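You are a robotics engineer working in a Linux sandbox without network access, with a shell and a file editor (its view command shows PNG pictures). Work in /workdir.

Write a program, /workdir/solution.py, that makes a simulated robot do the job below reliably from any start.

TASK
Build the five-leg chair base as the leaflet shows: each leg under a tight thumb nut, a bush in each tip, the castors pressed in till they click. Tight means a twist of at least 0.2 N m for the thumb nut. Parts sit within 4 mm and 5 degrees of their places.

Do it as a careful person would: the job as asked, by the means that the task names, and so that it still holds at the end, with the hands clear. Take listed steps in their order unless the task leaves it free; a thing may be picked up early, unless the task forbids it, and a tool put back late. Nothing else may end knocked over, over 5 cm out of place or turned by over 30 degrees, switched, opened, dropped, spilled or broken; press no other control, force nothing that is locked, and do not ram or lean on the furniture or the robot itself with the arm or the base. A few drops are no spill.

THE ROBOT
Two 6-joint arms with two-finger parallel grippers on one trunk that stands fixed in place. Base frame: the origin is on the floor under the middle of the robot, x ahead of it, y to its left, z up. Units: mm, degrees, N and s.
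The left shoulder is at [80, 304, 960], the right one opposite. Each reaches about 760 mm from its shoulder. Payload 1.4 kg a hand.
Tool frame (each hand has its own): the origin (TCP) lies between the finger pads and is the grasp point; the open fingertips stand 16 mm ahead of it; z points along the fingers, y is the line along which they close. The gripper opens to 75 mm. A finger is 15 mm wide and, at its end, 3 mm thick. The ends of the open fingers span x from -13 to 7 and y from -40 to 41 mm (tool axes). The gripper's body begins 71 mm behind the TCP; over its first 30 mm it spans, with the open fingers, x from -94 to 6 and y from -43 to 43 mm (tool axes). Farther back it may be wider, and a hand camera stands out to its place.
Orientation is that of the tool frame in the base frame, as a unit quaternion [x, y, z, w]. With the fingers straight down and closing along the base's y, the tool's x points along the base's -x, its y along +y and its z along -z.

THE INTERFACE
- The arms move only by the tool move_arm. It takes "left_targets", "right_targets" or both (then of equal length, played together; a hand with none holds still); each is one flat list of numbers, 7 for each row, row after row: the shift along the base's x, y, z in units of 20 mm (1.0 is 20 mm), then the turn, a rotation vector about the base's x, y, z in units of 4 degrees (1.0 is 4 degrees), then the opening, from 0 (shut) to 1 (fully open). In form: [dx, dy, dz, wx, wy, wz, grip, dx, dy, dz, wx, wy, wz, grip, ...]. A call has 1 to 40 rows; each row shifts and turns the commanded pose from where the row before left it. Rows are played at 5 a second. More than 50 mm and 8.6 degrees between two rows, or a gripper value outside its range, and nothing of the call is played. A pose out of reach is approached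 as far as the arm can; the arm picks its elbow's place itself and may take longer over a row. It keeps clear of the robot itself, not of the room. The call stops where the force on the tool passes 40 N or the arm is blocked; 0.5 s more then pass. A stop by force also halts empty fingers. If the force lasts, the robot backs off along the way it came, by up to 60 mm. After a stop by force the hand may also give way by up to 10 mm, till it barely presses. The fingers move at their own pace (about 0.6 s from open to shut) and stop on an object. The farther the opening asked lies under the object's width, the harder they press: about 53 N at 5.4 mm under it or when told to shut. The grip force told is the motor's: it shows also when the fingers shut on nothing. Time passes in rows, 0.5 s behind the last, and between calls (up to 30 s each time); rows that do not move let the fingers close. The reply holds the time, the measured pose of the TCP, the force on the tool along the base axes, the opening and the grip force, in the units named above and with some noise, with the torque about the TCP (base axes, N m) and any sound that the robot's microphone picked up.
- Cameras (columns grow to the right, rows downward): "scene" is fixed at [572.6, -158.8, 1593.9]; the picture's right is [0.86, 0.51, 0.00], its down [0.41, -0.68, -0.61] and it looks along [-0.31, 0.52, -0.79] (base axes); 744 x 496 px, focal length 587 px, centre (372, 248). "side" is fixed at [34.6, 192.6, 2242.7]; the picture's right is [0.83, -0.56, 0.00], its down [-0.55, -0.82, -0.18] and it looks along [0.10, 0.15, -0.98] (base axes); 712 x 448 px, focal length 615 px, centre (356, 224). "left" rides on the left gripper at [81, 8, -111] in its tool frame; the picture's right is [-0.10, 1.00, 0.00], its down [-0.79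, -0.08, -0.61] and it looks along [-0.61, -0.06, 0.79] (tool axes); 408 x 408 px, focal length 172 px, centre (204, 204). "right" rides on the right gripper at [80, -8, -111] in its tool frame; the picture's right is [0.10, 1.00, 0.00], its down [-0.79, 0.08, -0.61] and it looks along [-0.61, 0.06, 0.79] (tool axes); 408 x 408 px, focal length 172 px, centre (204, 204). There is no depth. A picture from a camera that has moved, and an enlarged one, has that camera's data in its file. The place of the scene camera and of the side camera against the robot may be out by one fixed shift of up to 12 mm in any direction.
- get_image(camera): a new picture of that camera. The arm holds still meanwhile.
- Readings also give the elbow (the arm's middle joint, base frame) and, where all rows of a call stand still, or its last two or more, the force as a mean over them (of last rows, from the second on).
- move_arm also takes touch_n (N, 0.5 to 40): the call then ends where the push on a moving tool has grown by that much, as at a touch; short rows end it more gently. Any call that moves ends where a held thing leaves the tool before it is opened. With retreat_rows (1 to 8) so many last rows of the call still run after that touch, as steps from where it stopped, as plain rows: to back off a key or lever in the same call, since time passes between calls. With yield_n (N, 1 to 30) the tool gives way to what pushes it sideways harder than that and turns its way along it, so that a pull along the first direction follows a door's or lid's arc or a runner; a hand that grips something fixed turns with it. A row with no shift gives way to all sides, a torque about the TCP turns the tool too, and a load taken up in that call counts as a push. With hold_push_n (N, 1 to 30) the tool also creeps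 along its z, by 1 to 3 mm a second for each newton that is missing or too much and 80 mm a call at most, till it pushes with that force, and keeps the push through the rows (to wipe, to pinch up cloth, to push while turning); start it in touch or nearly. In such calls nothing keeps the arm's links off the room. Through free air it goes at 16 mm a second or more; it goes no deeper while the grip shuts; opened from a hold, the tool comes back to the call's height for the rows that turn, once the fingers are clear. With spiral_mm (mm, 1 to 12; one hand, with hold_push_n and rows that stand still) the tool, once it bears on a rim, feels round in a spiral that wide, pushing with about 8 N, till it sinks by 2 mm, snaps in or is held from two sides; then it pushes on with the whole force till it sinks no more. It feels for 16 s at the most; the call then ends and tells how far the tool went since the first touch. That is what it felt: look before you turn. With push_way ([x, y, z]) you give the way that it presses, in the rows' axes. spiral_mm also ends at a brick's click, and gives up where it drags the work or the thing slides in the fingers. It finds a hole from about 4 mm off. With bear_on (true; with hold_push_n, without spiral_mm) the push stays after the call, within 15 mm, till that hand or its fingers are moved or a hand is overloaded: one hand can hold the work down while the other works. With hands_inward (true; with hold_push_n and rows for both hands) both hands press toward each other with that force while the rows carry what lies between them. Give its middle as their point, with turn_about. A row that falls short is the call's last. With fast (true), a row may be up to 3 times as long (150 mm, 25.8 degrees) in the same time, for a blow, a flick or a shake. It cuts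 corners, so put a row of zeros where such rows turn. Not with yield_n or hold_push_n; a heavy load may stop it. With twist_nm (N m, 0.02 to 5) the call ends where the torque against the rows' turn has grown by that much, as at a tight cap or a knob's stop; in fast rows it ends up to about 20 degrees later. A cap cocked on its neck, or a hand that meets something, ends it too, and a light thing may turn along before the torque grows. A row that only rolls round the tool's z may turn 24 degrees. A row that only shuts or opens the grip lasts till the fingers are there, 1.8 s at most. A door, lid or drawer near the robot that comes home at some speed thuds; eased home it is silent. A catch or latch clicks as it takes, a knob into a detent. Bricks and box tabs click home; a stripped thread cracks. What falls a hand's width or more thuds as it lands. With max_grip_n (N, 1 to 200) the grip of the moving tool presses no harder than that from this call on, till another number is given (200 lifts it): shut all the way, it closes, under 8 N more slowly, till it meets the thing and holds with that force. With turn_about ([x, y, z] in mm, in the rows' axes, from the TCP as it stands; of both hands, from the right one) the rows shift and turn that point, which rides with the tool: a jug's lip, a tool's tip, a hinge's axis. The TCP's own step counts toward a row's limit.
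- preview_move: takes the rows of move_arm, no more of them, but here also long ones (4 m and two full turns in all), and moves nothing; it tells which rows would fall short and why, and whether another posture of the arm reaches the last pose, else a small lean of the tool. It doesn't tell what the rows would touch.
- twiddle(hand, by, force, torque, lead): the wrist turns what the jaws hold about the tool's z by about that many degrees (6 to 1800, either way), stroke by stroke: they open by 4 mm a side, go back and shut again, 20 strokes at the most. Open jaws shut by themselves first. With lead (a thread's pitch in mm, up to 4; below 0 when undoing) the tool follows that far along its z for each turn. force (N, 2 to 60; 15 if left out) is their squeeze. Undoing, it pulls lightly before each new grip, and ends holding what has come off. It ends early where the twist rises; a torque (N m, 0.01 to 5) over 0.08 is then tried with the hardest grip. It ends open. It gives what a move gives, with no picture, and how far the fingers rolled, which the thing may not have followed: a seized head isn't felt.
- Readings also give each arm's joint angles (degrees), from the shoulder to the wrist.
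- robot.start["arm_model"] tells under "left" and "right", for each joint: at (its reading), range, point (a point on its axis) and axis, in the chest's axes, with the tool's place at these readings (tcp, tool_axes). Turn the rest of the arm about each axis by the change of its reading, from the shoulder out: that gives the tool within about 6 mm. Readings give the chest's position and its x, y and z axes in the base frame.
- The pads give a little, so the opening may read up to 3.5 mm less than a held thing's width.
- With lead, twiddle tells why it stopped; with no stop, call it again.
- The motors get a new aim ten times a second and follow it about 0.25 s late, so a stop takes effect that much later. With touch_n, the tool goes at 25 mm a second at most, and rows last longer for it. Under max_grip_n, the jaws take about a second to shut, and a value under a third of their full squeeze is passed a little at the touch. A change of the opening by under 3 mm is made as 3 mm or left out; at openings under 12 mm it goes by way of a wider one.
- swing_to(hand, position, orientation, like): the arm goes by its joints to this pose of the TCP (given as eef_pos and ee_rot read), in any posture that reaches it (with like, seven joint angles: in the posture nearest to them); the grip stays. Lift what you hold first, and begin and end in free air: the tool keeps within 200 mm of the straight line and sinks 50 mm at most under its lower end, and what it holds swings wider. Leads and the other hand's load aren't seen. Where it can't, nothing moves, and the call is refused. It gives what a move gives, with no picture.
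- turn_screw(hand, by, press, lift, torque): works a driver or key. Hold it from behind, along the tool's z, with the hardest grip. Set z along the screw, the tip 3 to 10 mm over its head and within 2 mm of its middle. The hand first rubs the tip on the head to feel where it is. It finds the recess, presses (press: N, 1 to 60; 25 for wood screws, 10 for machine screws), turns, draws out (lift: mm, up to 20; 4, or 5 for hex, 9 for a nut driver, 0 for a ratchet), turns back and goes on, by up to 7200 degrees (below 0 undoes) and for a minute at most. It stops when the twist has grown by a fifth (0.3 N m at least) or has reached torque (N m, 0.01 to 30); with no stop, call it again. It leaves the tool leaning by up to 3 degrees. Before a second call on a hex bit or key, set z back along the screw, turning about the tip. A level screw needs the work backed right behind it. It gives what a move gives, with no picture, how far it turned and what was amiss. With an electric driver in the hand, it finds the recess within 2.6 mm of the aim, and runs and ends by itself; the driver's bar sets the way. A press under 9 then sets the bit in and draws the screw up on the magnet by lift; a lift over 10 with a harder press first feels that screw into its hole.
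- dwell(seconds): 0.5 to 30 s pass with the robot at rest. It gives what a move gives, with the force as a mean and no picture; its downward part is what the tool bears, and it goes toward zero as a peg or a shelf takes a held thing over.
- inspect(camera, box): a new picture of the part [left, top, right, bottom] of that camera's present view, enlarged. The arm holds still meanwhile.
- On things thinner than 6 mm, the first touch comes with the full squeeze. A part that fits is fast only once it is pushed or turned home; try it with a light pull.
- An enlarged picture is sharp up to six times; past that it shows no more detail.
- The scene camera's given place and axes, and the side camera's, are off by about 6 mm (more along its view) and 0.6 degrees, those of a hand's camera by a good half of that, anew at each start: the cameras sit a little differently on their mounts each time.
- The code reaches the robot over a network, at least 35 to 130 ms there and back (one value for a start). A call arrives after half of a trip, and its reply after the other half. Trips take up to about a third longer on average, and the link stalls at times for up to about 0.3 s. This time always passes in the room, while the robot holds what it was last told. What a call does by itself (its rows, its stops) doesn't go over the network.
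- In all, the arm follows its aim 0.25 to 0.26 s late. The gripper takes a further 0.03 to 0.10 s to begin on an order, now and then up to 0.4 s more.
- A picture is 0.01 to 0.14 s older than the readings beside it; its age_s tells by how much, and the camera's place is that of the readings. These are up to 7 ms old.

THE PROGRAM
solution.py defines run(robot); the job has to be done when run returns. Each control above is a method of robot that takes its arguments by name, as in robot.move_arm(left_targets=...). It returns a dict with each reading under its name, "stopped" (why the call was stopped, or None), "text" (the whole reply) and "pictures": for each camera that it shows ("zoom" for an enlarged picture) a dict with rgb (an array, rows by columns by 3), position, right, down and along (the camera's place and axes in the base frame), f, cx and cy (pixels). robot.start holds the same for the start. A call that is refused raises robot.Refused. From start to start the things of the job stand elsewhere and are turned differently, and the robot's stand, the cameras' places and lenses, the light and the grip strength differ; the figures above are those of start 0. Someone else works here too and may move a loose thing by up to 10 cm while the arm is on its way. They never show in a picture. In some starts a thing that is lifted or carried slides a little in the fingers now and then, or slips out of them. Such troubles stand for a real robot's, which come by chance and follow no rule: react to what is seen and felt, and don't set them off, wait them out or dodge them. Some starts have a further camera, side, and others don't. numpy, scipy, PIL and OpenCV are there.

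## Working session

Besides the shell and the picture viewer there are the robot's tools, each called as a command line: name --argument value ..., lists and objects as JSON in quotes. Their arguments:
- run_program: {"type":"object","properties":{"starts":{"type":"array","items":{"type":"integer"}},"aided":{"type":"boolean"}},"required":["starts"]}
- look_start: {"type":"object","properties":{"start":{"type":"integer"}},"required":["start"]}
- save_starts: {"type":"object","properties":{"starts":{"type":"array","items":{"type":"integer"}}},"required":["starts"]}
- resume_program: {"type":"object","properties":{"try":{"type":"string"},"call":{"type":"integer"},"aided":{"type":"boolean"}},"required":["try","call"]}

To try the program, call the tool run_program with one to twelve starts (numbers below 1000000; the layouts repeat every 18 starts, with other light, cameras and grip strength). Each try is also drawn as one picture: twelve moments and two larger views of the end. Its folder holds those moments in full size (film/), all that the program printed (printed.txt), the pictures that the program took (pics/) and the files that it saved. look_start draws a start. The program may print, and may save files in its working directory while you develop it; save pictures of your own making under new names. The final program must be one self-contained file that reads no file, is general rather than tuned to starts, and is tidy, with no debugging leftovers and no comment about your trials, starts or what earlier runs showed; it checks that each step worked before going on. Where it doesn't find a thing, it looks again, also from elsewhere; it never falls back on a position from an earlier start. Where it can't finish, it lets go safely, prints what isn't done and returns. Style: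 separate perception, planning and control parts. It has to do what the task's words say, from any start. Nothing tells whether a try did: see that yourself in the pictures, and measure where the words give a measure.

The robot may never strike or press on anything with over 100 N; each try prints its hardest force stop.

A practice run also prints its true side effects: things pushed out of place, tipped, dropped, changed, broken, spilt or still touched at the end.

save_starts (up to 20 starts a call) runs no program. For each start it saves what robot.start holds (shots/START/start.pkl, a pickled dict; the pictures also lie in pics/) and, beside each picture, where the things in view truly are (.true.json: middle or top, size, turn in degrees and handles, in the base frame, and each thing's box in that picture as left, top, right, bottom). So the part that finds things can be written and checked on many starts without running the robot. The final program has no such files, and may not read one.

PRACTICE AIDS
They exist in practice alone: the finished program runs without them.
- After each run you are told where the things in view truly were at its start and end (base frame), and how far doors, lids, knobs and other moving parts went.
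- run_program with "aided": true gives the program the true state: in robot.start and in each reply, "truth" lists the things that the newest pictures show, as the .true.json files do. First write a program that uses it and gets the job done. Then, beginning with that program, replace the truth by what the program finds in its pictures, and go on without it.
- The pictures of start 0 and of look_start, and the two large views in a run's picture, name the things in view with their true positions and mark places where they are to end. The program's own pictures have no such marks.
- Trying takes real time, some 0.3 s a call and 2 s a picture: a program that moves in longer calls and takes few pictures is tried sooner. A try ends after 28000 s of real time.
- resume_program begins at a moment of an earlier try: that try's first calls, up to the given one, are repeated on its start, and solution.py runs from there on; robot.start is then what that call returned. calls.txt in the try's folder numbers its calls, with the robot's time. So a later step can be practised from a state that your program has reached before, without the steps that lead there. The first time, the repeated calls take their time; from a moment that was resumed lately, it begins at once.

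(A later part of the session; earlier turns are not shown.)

```bash
cd /workdir && cat m/75_skills.py m/80_job.py
```

```text
# =============================================================================
# Control: handling loose things
# =============================================================================

FULL_GRIP, LIGHT_GRIP = 200, 14     # N


class Handler:
    """Picks parts up, puts them down and slides things; each step is checked, and a failed one raises Trouble."""

    def __init__(self, shop):
        self.shop, self.scene = shop, shop.scene

    def _approach(self, move):
        """Looks at the part from over the move's first tool pose; returns how it lies off the plan, if not by much."""
        arm, part, planned = move.arm, move.part, move.part.pose
        tips = transform(move.tools[0], finger_points(move.opening))[:, 2].min()
        self.shop.travel(arm, raised(arm.errors, move.tools[0], part.points()[:, 2].max() - tips + 16), move.opening)
        place = self.scene.place_under(part.kind, part.pose)
        if place is not None:
            self.shop.watch_seat(arm, part.kind, place)
        elif not self.shop.recheck(arm, part):
            raise Trouble(f"the {part.kind} is not where it was")
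        offset = difference(part.pose, planned)
        return part.pose @ inverse(planned) if length(offset[:3]) < 6 and length(offset[3:]) < 8 else None

    def grasp(self, pick):
        """Shuts the fingers on a part and returns guesses at its hold; none if the pick must be planned anew."""
        arm, part, motion = pick.arm, pick.part, self._approach(pick)
        if motion is None:
            return []
        arm.lower(motion @ pick.tools[0], pick.pinch)
        arm.set_grip(0, max_grip_n=FULL_GRIP)
        if not -5 < arm.width - pick.width < 8:
            raise Trouble(f"the fingers missed the {part.kind}")
        as_it_lay = inverse(arm.tool) @ part.pose @ pick.twin
        slip = difference(as_it_lay @ inverse(pick.hold) @ shift(*pick.pinch), shift(*pick.pinch))
        squared = nudge(slip * [1, 0, 1, 0, 1, 0], pick.pinch) @ pick.hold
        self.scene.loose.remove(part)
        arm.load, arm.hold = part, squared
        return [squared, shift(y=-slip[1]) @ as_it_lay]

    def pick_up(self, arm, guesses):
        arm.lift(32, 5)
        self.shop.measure_hold(arm, guesses=guesses)

    def put_down(self, arm, pose):
        part = arm.load
        self.shop.travel(arm, shift(z=16) @ pose @ inverse(arm.hold))
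        self.shop.measure_hold(arm, 0.0)
        arm.lower(pose @ inverse(arm.hold), transform(arm.hold, MIDDLES[part.kind]))
        part.pose = arm.load_pose
        self.scene.loose.append(part)
        arm.release(16, 40)
        if not self.shop.recheck(arm, part):
            raise Trouble(f"the {part.kind} did not stay where it was put")

    def _is_seated(self, arm):
        """Whether the part in the fingers is so far into a seat that lifting it might lift the hub."""
        kind = arm.load.kind
        place = self.scene.place_under(kind, arm.load_pose)
        if place is None:
            return False
        return self.scene.offset(kind, place, arm.load_pose)[2] < ENTRY[kind] - WELL_IN[kind] or arm.is_caught()

    def get_clear(self, arm):
        """Takes the hand up from wherever it is; what it holds is left in its seat or put down."""
        arm.anchor()
        if arm.load:
            arm.set_grip(0, max_grip_n=FULL_GRIP)
            if arm.width < 5 or self._is_seated(arm):
                arm.load = None
        if not arm.load:
            arm.set_grip(arm.width + 12)
        arm.lift(max(self.scene.level + 110 - arm.tool[2, 3], 30))
        if arm.load:
            self.shop.measure_hold(arm, 0.0)
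            self.put_down(arm, Planner(self.scene, [arm], arm.load.kind, [], True).destination(arm)[1])

    def drag(self, drag):
        """Bears lightly on a part with the shut fingertips and pulls it along."""
        arm, part, motion = drag.arm, drag.part, self._approach(drag)
        if motion is None:
            return
        start = shift(*transform(motion, middle(part)) - middle(part)) @ drag.tools[0]
        way, tip = drag.tools[-1, :3, 3] - drag.tools[0, :3, 3], FINGERTIP * UP
        arm.go(arm.line(shift(z=4) @ start, 5))
        arm.trim(start, tip, 1.5, yaw_weight=0)
        arm.dip(tip, transform(start, tip)[2] - 2, push=3)
        arm.go(arm.line(shift(*way) @ arm.tool, 3), force=1.5 * unit(way) - 3 * UP)
        part.pose = shift(*way) @ part.pose
        arm.lift(30)
        if not self.shop.recheck(arm, part):
            raise Trouble(f"the {part.kind} did not follow the fingers")

    def shift_hub(self, arm, way):
        """Slides the hub with its jig, pulling no harder than it takes."""
        scene, shop, pinch = self.scene, self.shop, 12 * UP
        tool, width = hub_grasp(scene, arm, way)
        shop.travel(arm, shift(z=35) @ tool, width + 11)
        before = scene.hub.pose
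        shop.observe(arm, {scene.hub: sliding(3, 1)}, [(transform(tool, pinch), 60)])
        arm.lower(scene.hub.pose @ inverse(before) @ tool, pinch)
        arm.set_grip(0, max_grip_n=FULL_GRIP)
        start, force = arm.tool, 4.0
        for _ in range(30):
            rest = (start[:3, 3] + way - arm.tool[:3, 3]) * [1, 1, 0]
            if rest @ unit(way) < 6 or arm.width < width - 9:
                break
            aim = shift(*way - rest + 8 * unit(rest)) @ start
            if arm.push(aim, force * unit(rest) + min(force, 10) * UP, transform(aim, pinch)):
                break
            if length((start[:3, 3] + way - arm.tool[:3, 3])[:2]) > length(rest) - 3:
                force += 2
        arm.set_grip(0, 2)
        scene.carry(shift(*(arm.tool[:3, 3] - start[:3, 3]) * [1, 1, 0]))
        arm.release(11, 60)
        shop.relocate_hub(arm)


# =============================================================================
# Control: fitting the parts
# =============================================================================

# How far past the rim a part must have sunk to count as in, and the height from which it needs no more stirring.
WELL_IN = {"leg": 7.0, "nut": 2.4, "bush": 6.0, "castor": 7.0}
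DEEP = {"leg": 7.5, "bush": 9.0, "castor": 9.0}
# Where to feel for the way in: along the camera's view, and across it.
PECKS = [(0, 0), (2.5, 0), (-2.5, 0), (0, 2.3), (0, -2.3), (5, 0), (-5, 0), (0, 0)]
TRIM_WEIGHTS = {"leg": (0.7, 1.4), "nut": (0.5, 0.0), "bush": (0.4, 0.0), "castor": (0.4, 0.4)}    # of tilt and yaw
PRESSES = (6, 11, 16, 20, 24, 28, 32, 36, 40, 46, 54)      # N


class Seating:
    """Brings the part in an arm's fingers home at a place; pose is the one of its twins that suits the hand."""

    def __init__(self, shop, arm, place, pose):
        self.shop, self.scene, self.arm, self.place = shop, shop.scene, arm, place
        self.kind, self.first_hold, self.aside = arm.load.kind, arm.hold, np.zeros(3)
        turn = heading((inverse(self.scene.seat(self.kind, place)) @ pose)[:3, 0])
        self.twin = turn_z(turn * (self.kind in ROUND))

    @property
    def tip(self):
        """The part's tip in the tool frame."""
        return transform(self.arm.hold, TIPS[self.kind])

    def offset(self):
        return self.scene.offset(self.kind, self.place, self.arm.load_pose)

    def goal(self, height):
        """The tool's pose with the part at that height over its seat."""
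        seat = self.scene.seat(self.kind, self.place)
        return shift(*self.aside + height * UP) @ seat @ self.twin @ inverse(self.arm.hold)

    def enter(self):
        """Feels for the way in with light pecks, first where the camera has it and then round about."""
        arm, kind, first_way = self.arm, self.kind, 0
        self.shop.travel(arm, self.goal(ENTRY[kind] + 16))
        for along, across in PECKS:
            self._line_up(first_way * along, across)
            rim = transform(self.goal(ENTRY[kind]), self.tip)[2]
            arm.dip(self.tip, rim - 3, push=2)
            height = self._sink(ENTRY[kind] - WELL_IN[kind], 2, 0)
            if height < ENTRY[kind] - WELL_IN[kind]:
                return
            # A part that touches too soon is farther from the camera than it seemed.
            first_way = first_way or (-1 if height > ENTRY[kind] else 1)
            arm.dip(self.tip, rim + 4)
            if kind == "nut" and self.offset()[2] < height + 3.5 and arm.is_caught():
                return
        raise Trouble(f"the {kind} does not find its way in")

    def _line_up(self, along, across):
        """Brings the part, by sight, to just over its stud or hole, or that far beside it."""
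        arm, kind = self.arm, self.kind
        for _ in range(4):
            views = self.shop.watch_seat(arm, kind, self.place)
            self.shop.measure_hold(arm, views=views)
            slid = difference(inverse(arm.hold), inverse(self.first_hold))
            if length(slid[:3]) > 8 or length(slid[3:]) > 9:
                raise Trouble(f"the {kind} has slid in the fingers")
            sight = transform(arm.tool, self.tip) - views[0].camera.position
            self.aside = transform(turn_z(heading(sight)), [along, across, 0])
            target = self.goal(ENTRY[kind])
            miss = transform(target, self.tip) - transform(arm.tool, self.tip)
            if miss[2] > -2:
                arm.settle(self.tip, transform(target, self.tip)[2] + 4.5, 2)
            if length(miss[:2]) > 6 or miss[2] < -9:
                arm.go(arm.line(shift(z=5) @ target, 4))
            elif arm.trim(target, self.tip, 0.7, *TRIM_WEIGHTS[kind]) < 2:
                return

    def _sink(self, height, force, stirs):
        """Pushes the part gently down to that height, stirring harder each time it catches; returns its height."""
        catches, now = 0, self.offset()[2]
        while now > height and catches <= stirs:
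            tip = transform(self.arm.tool, self.tip)
            wiggle = about_upright(tip, 0.8 * catches * (-1) ** catches)
            goal = wiggle @ self.goal(max(now - (5 if stirs else 3), -1))
            self.arm.push(goal, -(force + catches) * UP, tip, 1.2 * catches)
            before, now = now, self.offset()[2]
            if now > before - 1:
                catches += 1 if stirs and now > DEEP[self.kind] else stirs + 1
        return now

    def finish(self):
        """Brings home a part that has found its way in, lets go and checks it."""
        arm, kind, key = self.arm, self.kind, (self.kind, self.place)
        self.aside = np.clip(self.offset(), -3, 3) * [1, 1, 0]
        if kind == "nut":
            height, arm.load = np.clip(self.offset()[2], 0, 9), None
            Screwing(self.scene, arm, self.place).run(height)
            self.scene.fast.add(key)
        else:
            self._swivel()
            if self._sink(0.5, 3, 3) > DEEP[kind] and kind == "leg":
                raise Trouble("the leg does not sink into its channel")
            if kind == "castor" and key not in self.scene.fast:
                self._press()
                self.scene.fast.add(key)
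        arm.release(12, 50 if kind == "castor" else 30)
        self.shop.examine(arm, kind, self.place)
        if key not in self.scene.fitted:
            raise Trouble(f"the {kind} does not sit at its place")

    def _swivel(self):
        """Turns the part about its tip to the heading that it is to have."""
        arm = self.arm
        turn = difference(self.goal(0), arm.tool)[5]
        if abs(turn) > 2.5:
            turns = about_upright(transform(arm.tool, self.tip), np.linspace(0, turn, int(abs(turn) / 4) + 2)[1:])
            arm.go(arm.joints_for(turns @ arm.tool), force=np.zeros(3))

    def _press(self):
        """Presses a castor in ever harder till it clicks."""
        arm = self.arm
        arm.clicked = False
        for force in PRESSES:
            arm.push(self.goal(0), -force * UP, arm.load_pose[:3, 3])
            if arm.clicked:
                return
            if length(self.offset()[:2]) > 8 or self.offset()[2] < -14:
                break
        raise Trouble("the castor does not click")


class Screwing:
    """Runs a nut down its stud with a light grip, which slips when it bears, and tightens it with a hard one."""

    TIGHT = 0.5             # N m as the motors read it, which leaves room for their friction
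    PITCH = 1.25
    GRASP_HEIGHT = 20.0     # of the TCP over the nut's foot

    def __init__(self, scene, arm, place):
        self.arm, self.seat = arm, scene.seat("nut", place)[:3, 3]

    def run(self, height):
        twists = []
        self.arm.set_grip(0, max_grip_n=LIGHT_GRIP)
        while height > -1.5:
            height -= self._stroke(2.0 * (not twists))
            twists.append(self.arm.moment[2])
            if len(twists) > 2 and height < 3.5 and twists[-1] > np.median(twists[:-1]) + 0.09:
                break
            self._regrip(max(height, 0), STROKE, LIGHT_GRIP)
        self._tighten()

    def _stroke(self, sink):
        """Turns the nut down as far as the wrist goes, and returns by how much it should have sunk."""
        arm, start = self.arm, self.arm.tool
        angle = STROKE + hand_roll(arm.side, start)
        travel, shares = angle / 360 * self.PITCH, np.linspace(0, 1, int(abs(angle) / 8) + 2)[1:]
        tools = shift(z=-(travel + sink) * shares) @ about_upright(self.seat, -angle * shares) @ start
        arm.go(arm.joints_for(tools), force=np.zeros(3))
        return travel

    def _regrip(self, height, roll, grip):
        """Opens the fingers, rolls the hand back and takes the nut anew, with its foot at that height."""
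        arm = self.arm
        arm.set_grip(38, 2)
        now = hand_roll(arm.side, arm.tool)
        rolls = heading(self.seat - shoulder(arm.side)) + np.linspace(now, roll, int(abs(roll - now) / 8) + 2)[1:]
        place = shift(*self.seat + (height + self.GRASP_HEIGHT) * UP)
        arm.go(arm.joints_for(place @ turn_z(rolls) @ FINGERS_DOWN @ shift(-Grasps.PAD_MIDDLE)))
        arm.set_grip(0, max_grip_n=grip)
        if not 20 < arm.width < 30:
            raise Trouble("the fingers missed the nut on its stud")

    def _tighten(self):
        arm = self.arm
        for _ in range(8):
            self._regrip(0, 30, FULL_GRIP)
            for lead in itertools.chain((3, 5, 7, 8, 9), itertools.repeat(10, 10)):
                arm.send([arm.joints_for(about_upright(self.seat, -lead) @ arm.tool) + arm.bias] * 4)
                if arm.moment[2] > self.TIGHT and lead >= 7:
                    return
                if hand_roll(arm.side, arm.tool) < -60:
                    break
        raise Trouble("the nut does not get tight")


# =============================================================================
# The job
# =============================================================================

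class Job:
    """Fits the parts kind by kind, and gets back to a known state after each trouble."""

    MOVES = 30              # at most, for each kind of part
    HUB_SHIFTS = 6
    SEARCHES = [(300.0, (-30, 30)), (240.0, (-35, 0, 35)), (340.0, (-10, 42))]      # distance and angles aside

    def __init__(self, robot):
        self.robot, self.shop = robot, Workshop(robot)
        self.arms = list(self.shop.arms.values())
        self.scene = self.handler = None
        self.failures = []          # tool poses of moves that went wrong
        self.seat = None            # kind and place at which a hand is at work
        self.counts = collections.Counter()

    def do(self):
        shop = self.shop
        shop.get_ready()
        self.scene, self.handler = shop.scene, Handler(shop)
        shop.survey(shop.tiles())
        self.place_hub()
        self.work()
        for place in PLACES:
            if ("castor", place) in self.scene.fitted:
                self.seat = "castor", place
                self.attempt(shop.visit, *self.seat)
        self.work()

    def place_hub(self):
        while self.counts["hub"] < self.HUB_SHIFTS and (way := hub_goal(self.scene)) is not None:
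            self.counts["hub"] += 1
            self.attempt(self.handler.shift_hub, self.shop.arms["left"], way)

    def work(self):
        """Goes on with the first kind of part that is still wanted somewhere, till there is none."""
        while kinds := [kind for kind in ORDER if self.scene.open_places(kind) and self.counts[kind] < self.MOVES]:
            self.counts[kinds[0]] += 1
            self.advance(kinds[0])

    def advance(self, kind):
        places = self.scene.open_places(kind)
        if kind == "castor":
            overhangs = self.scene.overhangs(self.scene.hub.pose)
            places = [place for place in places if overhangs[place] < SAFE_OVERHANG]
            if not places:
                self.place_hub()
        move = choose_move(self.scene, self.arms, kind, places or self.scene.open_places(kind), self.failures)
        if move is None:
            self.search(kind)
        elif not self.attempt(self.carry_out, move):
            self.failures.append(move.tools[0])

    def carry_out(self, move):
        if isinstance(move, Drag):
            return self.handler.drag(move)
        arm, kind = move.arm, move.part.kind
        place = self.scene.place_under(kind, move.part.pose)
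        self.seat = None if place is None else (kind, place)
        guesses = self.handler.grasp(move)
        if not guesses:
            return None
        if self.seat:
            return Seating(self.shop, arm, place, arm.load_pose).finish()
        self.handler.pick_up(arm, guesses)
        move.planner.relief = self.scene.relief()
        place, pose = move.planner.destination(arm)
        if place is None:
            return self.handler.put_down(arm, pose)
        self.seat, seating = (kind, place), Seating(self.shop, arm, place, pose)
        seating.enter()
        return seating.finish()

    def search(self, kind):
        """Looks into the open seats and over the whole table, each time from elsewhere; at last gives the kind up."""
        number = self.counts[kind, "searches"]
        self.counts[kind, "searches"] += 1
        if number == len(self.SEARCHES):
            self.counts[kind] = self.MOVES
            return
        for place in self.scene.open_places(kind):
            self.attempt(self.shop.visit, kind, place)
        if self.scene.open_places(kind):
            self.attempt(self.shop.survey, self.shop.tiles(), TILE / 2, *self.SEARCHES[number], True)

    def attempt(self, step, *arguments):
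        try:
            step(*arguments)
            return True
        except (Trouble, self.robot.Refused) as trouble:
            print(f"trouble: {trouble}")
            self.recover()
            return False
        finally:
            self.seat = None

    def recover(self):
        """Frees the hands, and looks again round where they were and at the seat they worked at."""
        shop, scene = self.shop, self.scene
        places = [np.r_[arm.tool[:2, 3], scene.level] for arm in self.arms if arm.side not in shop.parked]
        for _ in range(4):
            try:
                self.clear_hands()
                if self.seat:
                    shop.visit(*self.seat)
                for half, distance, asides, thorough in ((130, 330, (-17, 17), False), (170, 300, (-32, 32), True)):
                    if not thorough or any(scene.missing(kind) > 0 for kind in ORDER):
                        shop.survey(places, half, distance, asides, thorough)
                return
            except (Trouble, self.robot.Refused) as trouble:
                print(f"trouble: {trouble}")
        raise Trouble("the hands do not get clear")

    def clear_hands(self):
        for arm in self.arms:
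            if arm.side not in self.shop.parked:
                self.handler.get_clear(arm)

    def finish(self):
        """Leaves the hands empty and out of the way, and tells what is not done."""
        with contextlib.suppress(Trouble, self.robot.Refused):
            if any(arm.load for arm in self.arms):
                self.clear_hands()
        with contextlib.suppress(Trouble, self.robot.Refused):
            self.shop.park(*self.arms)
        fitted = collections.Counter(kind for kind, _ in (self.scene.fitted if self.scene else ()))
        for kind in ORDER:
            if fitted[kind] < len(PLACES):
                print(f"not done: {len(PLACES) - fitted[kind]} of the {len(PLACES)} places lack their {kind}")


def run(robot):
    job = Job(robot)
    try:
        job.do()
    except (Trouble, robot.Refused) as trouble:
        print(f"gave up: {trouble}")
    job.finish()
```

```bash
cd /workdir && cat m/70_looking.py m/45_scene.py
```

```text
# =============================================================================
# Control: moving the cameras about and keeping the scene up to date
# =============================================================================

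PARKINGS = [{"left": 55, "right": -55}, {"left": 105, "right": -55}, {"left": 5, "right": -100}]
# Poses from which an arm learns its errors: reach, swing, height, roll, tilt, way of the tilt.
TOUR = [(340, 0, 210, 0, 0, 0), (380, 22, 160, -70, 0, 0), (400, -18, 160, 70, 0, 0), (440, 0, 140, 20, 30, 0),
        (360, 12, 160, -30, 25, -90), (300, -12, 190, 40, 20, 90), (450, 0, 120, -60, 0, 0),
        (560, -8, 170, 0, 35, 0), (330, 0, 120, 0, 0, 0)]
TILE = 300.0


def close_ups(kind, pose):
    """The middles and radii of the close looks that tell the pose of a part."""
    if kind == "leg":
        return [(transform(pose, [x, 0, LEG_HEIGHT / 2]), 34) for x in (LEG_HOLE, LEG_SOCKET)]
    return [(transform(pose, MIDDLES[kind]), SIZES[kind] + 12)]


class Workshop:
    """The robot with its arms and cameras, and what it knows of the scene."""

    def __init__(self, robot):
        pictures = robot.start["pictures"]
        self.robot = robot
        self.arms = {side: Arm(robot, side, pictures[side]) for side in MIRROR}
        self.fixed = {name: (Lens(picture), Camera(stated_camera_pose(picture)))
                      for name, picture in pictures.items() if name not in MIRROR}
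        self.parking, self.parked, self.scene = PARKINGS[0], set(), None

    # ---- getting about

    def travel(self, arm, tool, grip=None, rest=2):
        """Takes the tool to a pose by a free route, while the other arm keeps out of the way."""
        self.park(*[other for other in self.arms.values() if other is not arm])
        self.parked.discard(arm.side)
        self._drive(arm, tool, grip, rest)

    def park(self, *arms):
        for arm in arms:
            if arm.side not in self.parked:
                self._drive(arm, hand_pose(arm.side, 240, self.parking[arm.side], 1010, tilt=5), None, 0)
                self.parked.add(arm.side)

    def _drive(self, arm, tool, grip, rest):
        arm.correction = np.eye(4)
        goal = arm.joints_for(tool)
        if self.scene is None:
            path = joint_line(arm.joints, goal)
        else:
            path = plan_route(arm.errors, arm.joints, goal, arm.points(), self.scene.relief())
        arm.go(path, grip, rest)

    # ---- first finding the work

    def fixed_view(self, name, picture=None):
        """A view of a fixed camera in which the arms are hidden."""
        picture = picture or self.robot.get_image(camera=name)["pictures"][name]
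        return self.hide_arms(View(picture, self.fixed[name][1]))

    def hide_arms(self, view, but=None):
        for arm in self.arms.values():
            for corners in arm_hulls(arm.errors.links(arm.joints)) * (arm is not but):
                view.hide(corners, 5)
        return view

    def locate(self):
        """Finds the hub, the board and the leaflet, parking the arms elsewhere if they hide them."""
        for self.parking in PARKINGS:
            self.parked.clear()
            self.park(*self.arms.values())
            views = [self.fixed_view(name) for name in self.fixed]
            found = [(view, *find_hub(view)) for view in views]
            view, hub, fit = max(found, key=lambda entry: entry[2].hits[entry[1]])
            if fit.support() > 0.6 and fit.seen[hub] > 250:
                board, fit = find_board(view, hub)
                if fit.support() > 0.5:
                    break
        else:
            raise Trouble("the hub and its board were not found")
        board.pose = board.pose @ turn_z(180 * (heading(board.pose[:3, 0]) ** 2 > 110 ** 2))
        hub.pose = shift(z=board.position[2] - hub.position[2]) @ hub.pose
        for other in views:
            if other is not view:
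                find_camera(other, [board, hub], loosely(15, 1.5) ** 2)
        self.scene = Scene(board, hub, find_leaflet(views, board))

    def calibrate(self, arm, target):
        """Learns an arm's errors from its camera's views of the board and the hub."""
        scene, good = self.scene, 0
        away = target - shoulder(arm.side)
        for number, (reach, swing, height, *turns) in enumerate(TOUR * 2):
            again = number >= len(TOUR)
            if again and good >= 7:
                break
            lean = np.clip((length(away[:2]) - 450) / 8, 0, 25) * (reach < 500)
            height += scene.level + 40 * again
            tool = hand_pose(arm.side, reach + 5 * lean, heading(away) + swing, height, *turns)
            tool = nudge(np.r_[0, 0, 0, lean * unit(np.cross(away, UP))], tool[:3, 3]) @ tool
            if scene.relief().gap(tool, arm.points(), 30) < 10:
                continue
            self.travel(arm, tool, FULL_OPENING, 3)
            good += self._sight(arm)
        if good < 4:
            raise Trouble(f"the {arm.side} hand's camera does not make out the board")

    def _sight(self, arm):
        picture, errors, hub = arm.picture(), arm.errors, self.scene.hub
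        view = View(picture, Camera(errors.mount()))
        fit = Fit([view], [Body("fingers", np.eye(4), finger_shape(arm.width))], {view.camera: loosely(6, 1)})
        if fit.support() > 0.7:
            errors.learn(np.full(6, np.nan), np.zeros(6), view.camera.pose, fit.covariance(view.camera))
        view, bodies, screens = arm.view(picture), [self.scene.board, hub], [self.scene.mount]
        self.hide_arms(view, but=arm)
        fit = find_camera(view, bodies, errors.camera_covariance(arm.joints, arm.sense), screens)
        if fit.support() < 0.5 or sum(fit.seen.values()) < 80:
            return False
        fit = Fit([view], bodies, {view.camera: loosely(5, 1), hub: sliding(0.5, 0.1)}, (4, 3, 2, 2), screens)
        errors.learn(arm.joints, arm.sense, view.camera.pose, fit.covariance(view.camera))
        return True

    def get_ready(self):
        self.locate()
        scene, (left, right) = self.scene, self.arms.values()
        self.calibrate(left, scene.hub.position)
        scene.mount.pose = left.errors.foot()
        scene.settle()
        right.errors.values[:3] = left.errors.values[:3]
        self.calibrate(right, transform(scene.board.pose, [-60, -290, 0]))

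    # ---- finding the parts

    def tiles(self):
        """Middles of squares that cover the board and the table round it, the likeliest first."""
        places = [(x, y, 0) for y in (-170, -450, 320, 80) for x in (180, -110)]
        return list(transform(self.scene.board.pose, places))

    def survey(self, centres, half=TILE / 2, distance=380.0, asides=(-17, 17), thorough=False):
        """Finds the loose parts in squares round the centres, from the fixed cameras and the nearer hand's."""
        views = []
        self.park(*self.arms.values())
        for centre, (name, (lens, camera)) in itertools.product(centres, self.fixed.items()):
            box = lens.box_round(transform(inverse(camera.pose), centre), 1.36 * half)
            if box:
                views.append(self.fixed_view(name, self.robot.inspect(camera=name, box=box)["pictures"]["zoom"]))
        for centre, aside in itertools.product(centres, asides):
            arm = min(self.arms.values(), key=lambda arm: length(centre - shoulder(arm.side)))
            tool = lookout(arm, centre, distance, aside, self.scene.relief())
            if tool is not None:
                self.travel(arm, tool, FULL_OPENING)
                wide = self.observe(arm)[0][0]
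                views.append(arm.look_at(centre, 1.15 * half, wide.camera) or wide)
        for centre in centres:
            find_parts(views, self.scene, centre, half, thorough)
        self.scene.drop_phantoms()
        self.scene.surveyed = True

    # ---- close looks

    def observe(self, arm, free=None, spots=(), screens=()):
        """Fits the hand's camera and the free bodies to a wide view and to close ones of the spots."""
        scene, free = self.scene, free or {}
        wide = arm.look()
        views = [wide] + [view for view in (arm.look_at(*spot, wide.camera) for spot in spots) if view]
        freedom = {wide.camera: np.linalg.cholesky(arm.errors.camera_covariance(arm.joints, arm.sense)), **free}
        bodies = list({body: None for body in [scene.board, scene.hub, *free]})
        screens, hub_before = [scene.mount, *scene.bodies(), *screens], scene.hub.pose
        if arm.load:
            screens.append(Body(arm.load.kind, arm.load_pose))
        fit = Fit([wide], bodies, freedom, screens=screens)
        if spots:
            fit = Fit(views, bodies, freedom, (10, 7, 5, 3, 2, 2), screens)
        scene.carry(scene.hub.pose @ inverse(hub_before), but=bodies)
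        arm.correct(wide.camera)
        return views, fit

    def recheck(self, arm, part):
        """Looks at a loose part from close by and notes what is truly there; tells whether it is this part."""
        scene, before = self.scene, part.pose
        free = {part: sliding(4, 0 if stands(part.kind, part.pose) else 5)}
        views, _ = self.observe(arm, free, [(middle(part), SIZES[part.kind] + 12)])
        views = views if part.kind == "leg" else views[-1:]
        scene.loose.remove(part)
        screens = [scene.mount, *scene.bodies()]
        found = refit(views, part, screens)
        if found.support < 0.7:
            floor = Relief(scene.level - BOARD_THICKNESS).plus([scene.board])
            place = transform(before, [LEG_HOLE, 0, 0] if part.kind == "leg" else MIDDLES[part.kind])
            other = identify(views, np.r_[place[:2], floor.top(place)], floor, screens)
            if other and other.merit > 1.15 * found.merit + 5:
                found = other
        if not believable(found, screens):
            return False
        if found.kind == part.kind:
            part.pose, part.merit, part.support = found.pose, max(part.merit, found.merit), found.support
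            found = part
        scene.loose.append(found)
        return found is part

    def measure_hold(self, arm, least_support=0.45, guesses=(), views=None):
        """Notes how the part lies in the fingers."""
        views = views or self.observe(arm, spots=close_ups(arm.load.kind, arm.load_pose))[0]
        part = held_part(views, arm.load.kind, arm.tool, list(guesses) or [arm.hold], self.scene.bodies())
        if part.support < least_support:
            raise Trouble(f"the {part.kind} does not show in the fingers")
        if part.support > 0.45:
            arm.hold = inverse(arm.tool) @ part.pose

    # ---- looks at the hub and its seats

    def watch_seat(self, arm, kind, place):
        """Looks closely at a seat and at the part over it or in it, and refits what bears that seat."""
        scene, seat = self.scene, self.scene.seat(kind, place)
        spots = close_ups(kind, arm.load_pose if arm.load else seat)
        if arm.load and kind != "leg":
            spots = [(transform(seat, TIPS[kind]) + (ENTRY[kind] + 8) * UP, 30)] + spots * (kind == "castor")
        bearers = [scene.fitted[other, place] for other in BEARERS[kind]]
        on_hub = [inverse(scene.hub.pose) @ body.pose for body in bearers]
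        free = {scene.hub: sliding(2, 1), **{body: sliding(1.5, body.kind == "leg") for body in bearers}}
        views, fit = self.observe(arm, free, spots, [] if arm.load else [Body(kind, seat)])
        if fit.support(scene.hub) < 0.5:
            self.relocate_hub(arm)
            raise Trouble("the hub is not where it was")
        for body, before in zip(bearers, on_hub):
            if not scene.could_sit(body, place):
                body.pose = scene.hub.pose @ before if body.kind == "leg" else scene.seat(body.kind, place)
            if arm.load and fit.seen[body] > 60 and fit.support(body) < 0.25:
                raise Trouble(f"the {body.kind} does not show under the {kind}")
        return views

    def examine(self, arm, kind, place):
        """Notes what the empty hand's camera shows in a seat: a fitted part, a loose one, or none."""
        scene, key = self.scene, (kind, place)
        scene.fitted.pop(key, None)
        scene.loose = [part for part in scene.loose if part.kind != kind or scene.place_under(kind, part.pose) != place]
        part = occupant(self.watch_seat(arm, kind, place), scene, kind, place)
        home = scene.is_home(kind, place, part.pose)
        if part.support < (0.4 if home and key in scene.fast else 0.55):
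            return None
        if home and (key in scene.fast or kind in ("leg", "bush")):
            scene.fit(part, place)
        else:
            scene.loose.append(part)
        return part

    def visit(self, kind, place):
        """Examines a seat from one side and, unless its part is home, from the other."""
        scene, arm = self.scene, self.arms["left"]
        for aside in (22, -22):
            tool = lookout(arm, transform(scene.seat(kind, place), MIDDLES[kind]), 260, aside, scene.relief())
            if tool is not None:
                self.travel(arm, tool, FULL_OPENING)
                self.examine(arm, kind, place)
            if (kind, place) in scene.fitted:
                return
        if not any(scene.place_under(kind, part.pose) == place for part in scene.supply(kind)):
            scene.fast.discard((kind, place))
            if kind == "castor":
                self.visit("bush", place)

    def relocate_hub(self, arm):
        """Finds the hub again from the hand above it, first near where it is thought to be."""
        scene, hub, view = self.scene, self.scene.hub, arm.look()
        for steps in (np.arange(-30, 31, 5.0), np.arange(-120, 121, 7.5)):
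            x, y, turn = grid(steps, steps, np.arange(-35, 36, 1.5))
            poses = shift(x, y) @ hub.pose @ turn_z(turn)
            found, fit = best_of([view], "hub", poses, sliding(8, 3), 4, scene.loose)
            if fit.support() > (0.4 if scene.fitted else 0.55):
                scene.carry(found.pose @ inverse(hub.pose))
                return self.observe(arm, {hub: sliding(3, 2)})
        raise Trouble("the hub does not show")


# =============================================================================
# Perception: what is known of the work place
# =============================================================================

PLACES = range(5)
SPOKES = turn_z(72.0 * np.array(PLACES))
BEARERS = {"leg": (), "nut": (), "bush": ("leg",), "castor": ("leg", "bush")}
# The point of a part that meets the stud or enters the hole first.
TIPS = {"leg": np.array([LEG_HOLE, 0, 0]), "nut": np.zeros(3), "bush": np.zeros(3), "castor": -CASTOR_STEM * UP}
# How far above its seat a part meets the stud or the rim.
ENTRY = {"leg": STUD_TOP - CHANNEL_FLOOR, "nut": STUD_TOP - CHANNEL_FLOOR - LEG_HEIGHT, "bush": BUSH_BODY,
         "castor": CASTOR_STEM}
# How far a part in its seat may be shifted along and turned about the axes at its tip.
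PLAY = {"leg": [0.7, 0.7, 1, 0.5, 0.5, 1.5], "nut": [0.6, 0.6, 2, 0.5, 0.5, 0], "bush": [0.6, 0.6, 2, 1, 1, 0],
        "castor": [0.6, 0.6, 2, 1, 1, 5]}


class Scene:
    """The fixtures, the parts that lie about, and those that are fitted (by kind and place)."""

    def __init__(self, board, hub, leaflet):
        self.board, self.hub, self.leaflet = board, hub, leaflet
        self.mount = Body("mount", np.eye(4))
        self.loose, self.fitted = [], {}
        self.fast = set()           # the nuts that were felt tight and the castors that clicked
        self.surveyed = False
        self.settle()

    @property
    def level(self):
        return self.board.position[2]

    def settle(self):
        """Maps the things that do not move."""
        self.ground = Relief(self.level - BOARD_THICKNESS).plus(
            [self.board, self.leaflet, self.mount, Body("offside", self.board.pose)])

    def assembly(self):
        return [self.hub, *self.fitted.values()]

    def bodies(self):
        return [self.board, *self.assembly(), *self.loose]

    def relief(self, without=()):
        """The heights of all but the given bodies; before the survey, all lies under a blanket."""
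        relief = self.ground.plus([body for body in self.assembly() + self.loose if body not in without])
        if not self.surveyed:
            relief.heights = np.maximum(relief.heights, self.level + 90)
        return relief

    def seat(self, kind, place):
        """The pose in which a part of this kind is to end at that place."""
        spoke = self.hub.pose @ SPOKES[place]
        if kind == "leg":
            return spoke @ shift(STUD_RADIUS - LEG_HOLE, 0, CHANNEL_FLOOR)
        if kind == "nut":
            return spoke @ shift(STUD_RADIUS, 0, CHANNEL_FLOOR + LEG_HEIGHT)
        if kind == "bush":
            return self.fitted["leg", place].pose @ shift(LEG_SOCKET, 0, LEG_HEIGHT - BUSH_BODY)
        return shift(*self.fitted["bush", place].position + BUSH_HEIGHT * UP) @ turn_z(heading(spoke[:3, 0]))

    def offset(self, kind, place, pose):
        """Where the tip of a part with this pose is, from where it is to end."""
        return transform(pose, TIPS[kind]) - transform(self.seat(kind, place), TIPS[kind])

    def is_home(self, kind, place, pose):
        turn = difference(pose, self.seat(kind, place))[3:5 if kind in ROUND else 6]
        return length(self.offset(kind, place, pose)) < 2.6 and length(turn) < 3.5

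    def could_sit(self, part, place):
        """Whether the pose of a fitted leg or bush lies within the play of its seat."""
        swing = difference(part.pose, self.seat(part.kind, place))[5] * (part.kind == "leg")
        return length(self.offset(part.kind, place, part.pose)) < 1.8 and abs(swing) < 2

    def fit(self, part, place):
        """Notes a part as fitted; a leg keeps the slight swing about its stud with which it was seen."""
        seat = self.seat(part.kind, place)
        swing = np.clip(difference(part.pose, seat)[5], -1.5, 1.5) * (part.kind == "leg")
        part.pose = about_upright(transform(seat, TIPS[part.kind]), swing) @ seat
        self.fitted[part.kind, place] = part

    def place_under(self, kind, pose):
        """The open place in whose seat a part with this pose stands, if there is one."""
        for place in self.open_places(kind):
            offset = self.offset(kind, place, pose)
            if length(offset[:2]) < 3.5 and offset[2] < ENTRY[kind] + 2 and pose[2, 2] > 0.97:
                return place
        return None

    def overhangs(self, hubs):
        """How far each socket lies beyond the board's edge, for one or many poses of the hub."""
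        sockets = transform(inverse(self.board.pose) @ hubs, transform(SPOKES, [SOCKET_RADIUS, 0, 0]))
        return (abs(sockets[..., :2]) - BOARD_HALF).max(-1)

    def open_places(self, kind):
        """The places that lack a part of this kind and have what must be there before it."""
        before = ORDER[:ORDER.index(kind)]
        return [place for place in PLACES if (kind, place) not in self.fitted
                and all((other, place) in self.fitted for other in before)]

    def missing(self, kind):
        """How many parts of this kind are nowhere known."""
        return len(PLACES) - sum(body.kind == kind for body in self.bodies())

    def supply(self, kind):
        """The loose parts of a kind; of too many, the most clearly seen."""
        parts = sorted((part for part in self.loose if part.kind == kind), key=lambda part: -part.merit)
        return parts[:len(parts) + self.missing(kind)]

    def drop_phantoms(self):
        """Forgets faintly seen parts of which there would be too many."""
        self.loose = [part for part in self.loose if part.support > 0.72 or part in self.supply(part.kind)]

    def carry(self, motion, but=()):
        """Moves the hub and all that is fitted to it."""
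        for body in self.assembly():
            if body not in but:
                body.pose = motion @ body.pose


def occupant(views, scene, kind, place):
    """The part of this kind that best explains the views of a seat, be it home or not."""
    seat = scene.seat(kind, place)
    tip, poses = transform(seat, TIPS[kind]), seat[None]
    if kind == "leg":
        yaw, pitch = grid(np.arange(-30, 31, 3.0), np.arange(0, 10, 3.0))
        poses = about_upright(tip, yaw) @ seat @ shift(LEG_SOCKET) @ turn_y(pitch) @ shift(-LEG_SOCKET)
    if kind == "castor":
        poses = about_upright(tip, np.arange(0, 360, 6.0)) @ seat
    rough = best_rated(views[1:] or views, kind, poses, np.outer(np.arange(0, ENTRY[kind] + 1, 1.5), UP))
    home, other = (fit_part(views if kind == "leg" else views[1:] or views, kind, pose,
                            hinged(pose @ shift(*TIPS[kind]), pose[:3, 3], PLAY[kind]), scene.bodies())
                   for pose in (seat, rough))
    return other if other.merit > home.merit + 6 else home
```

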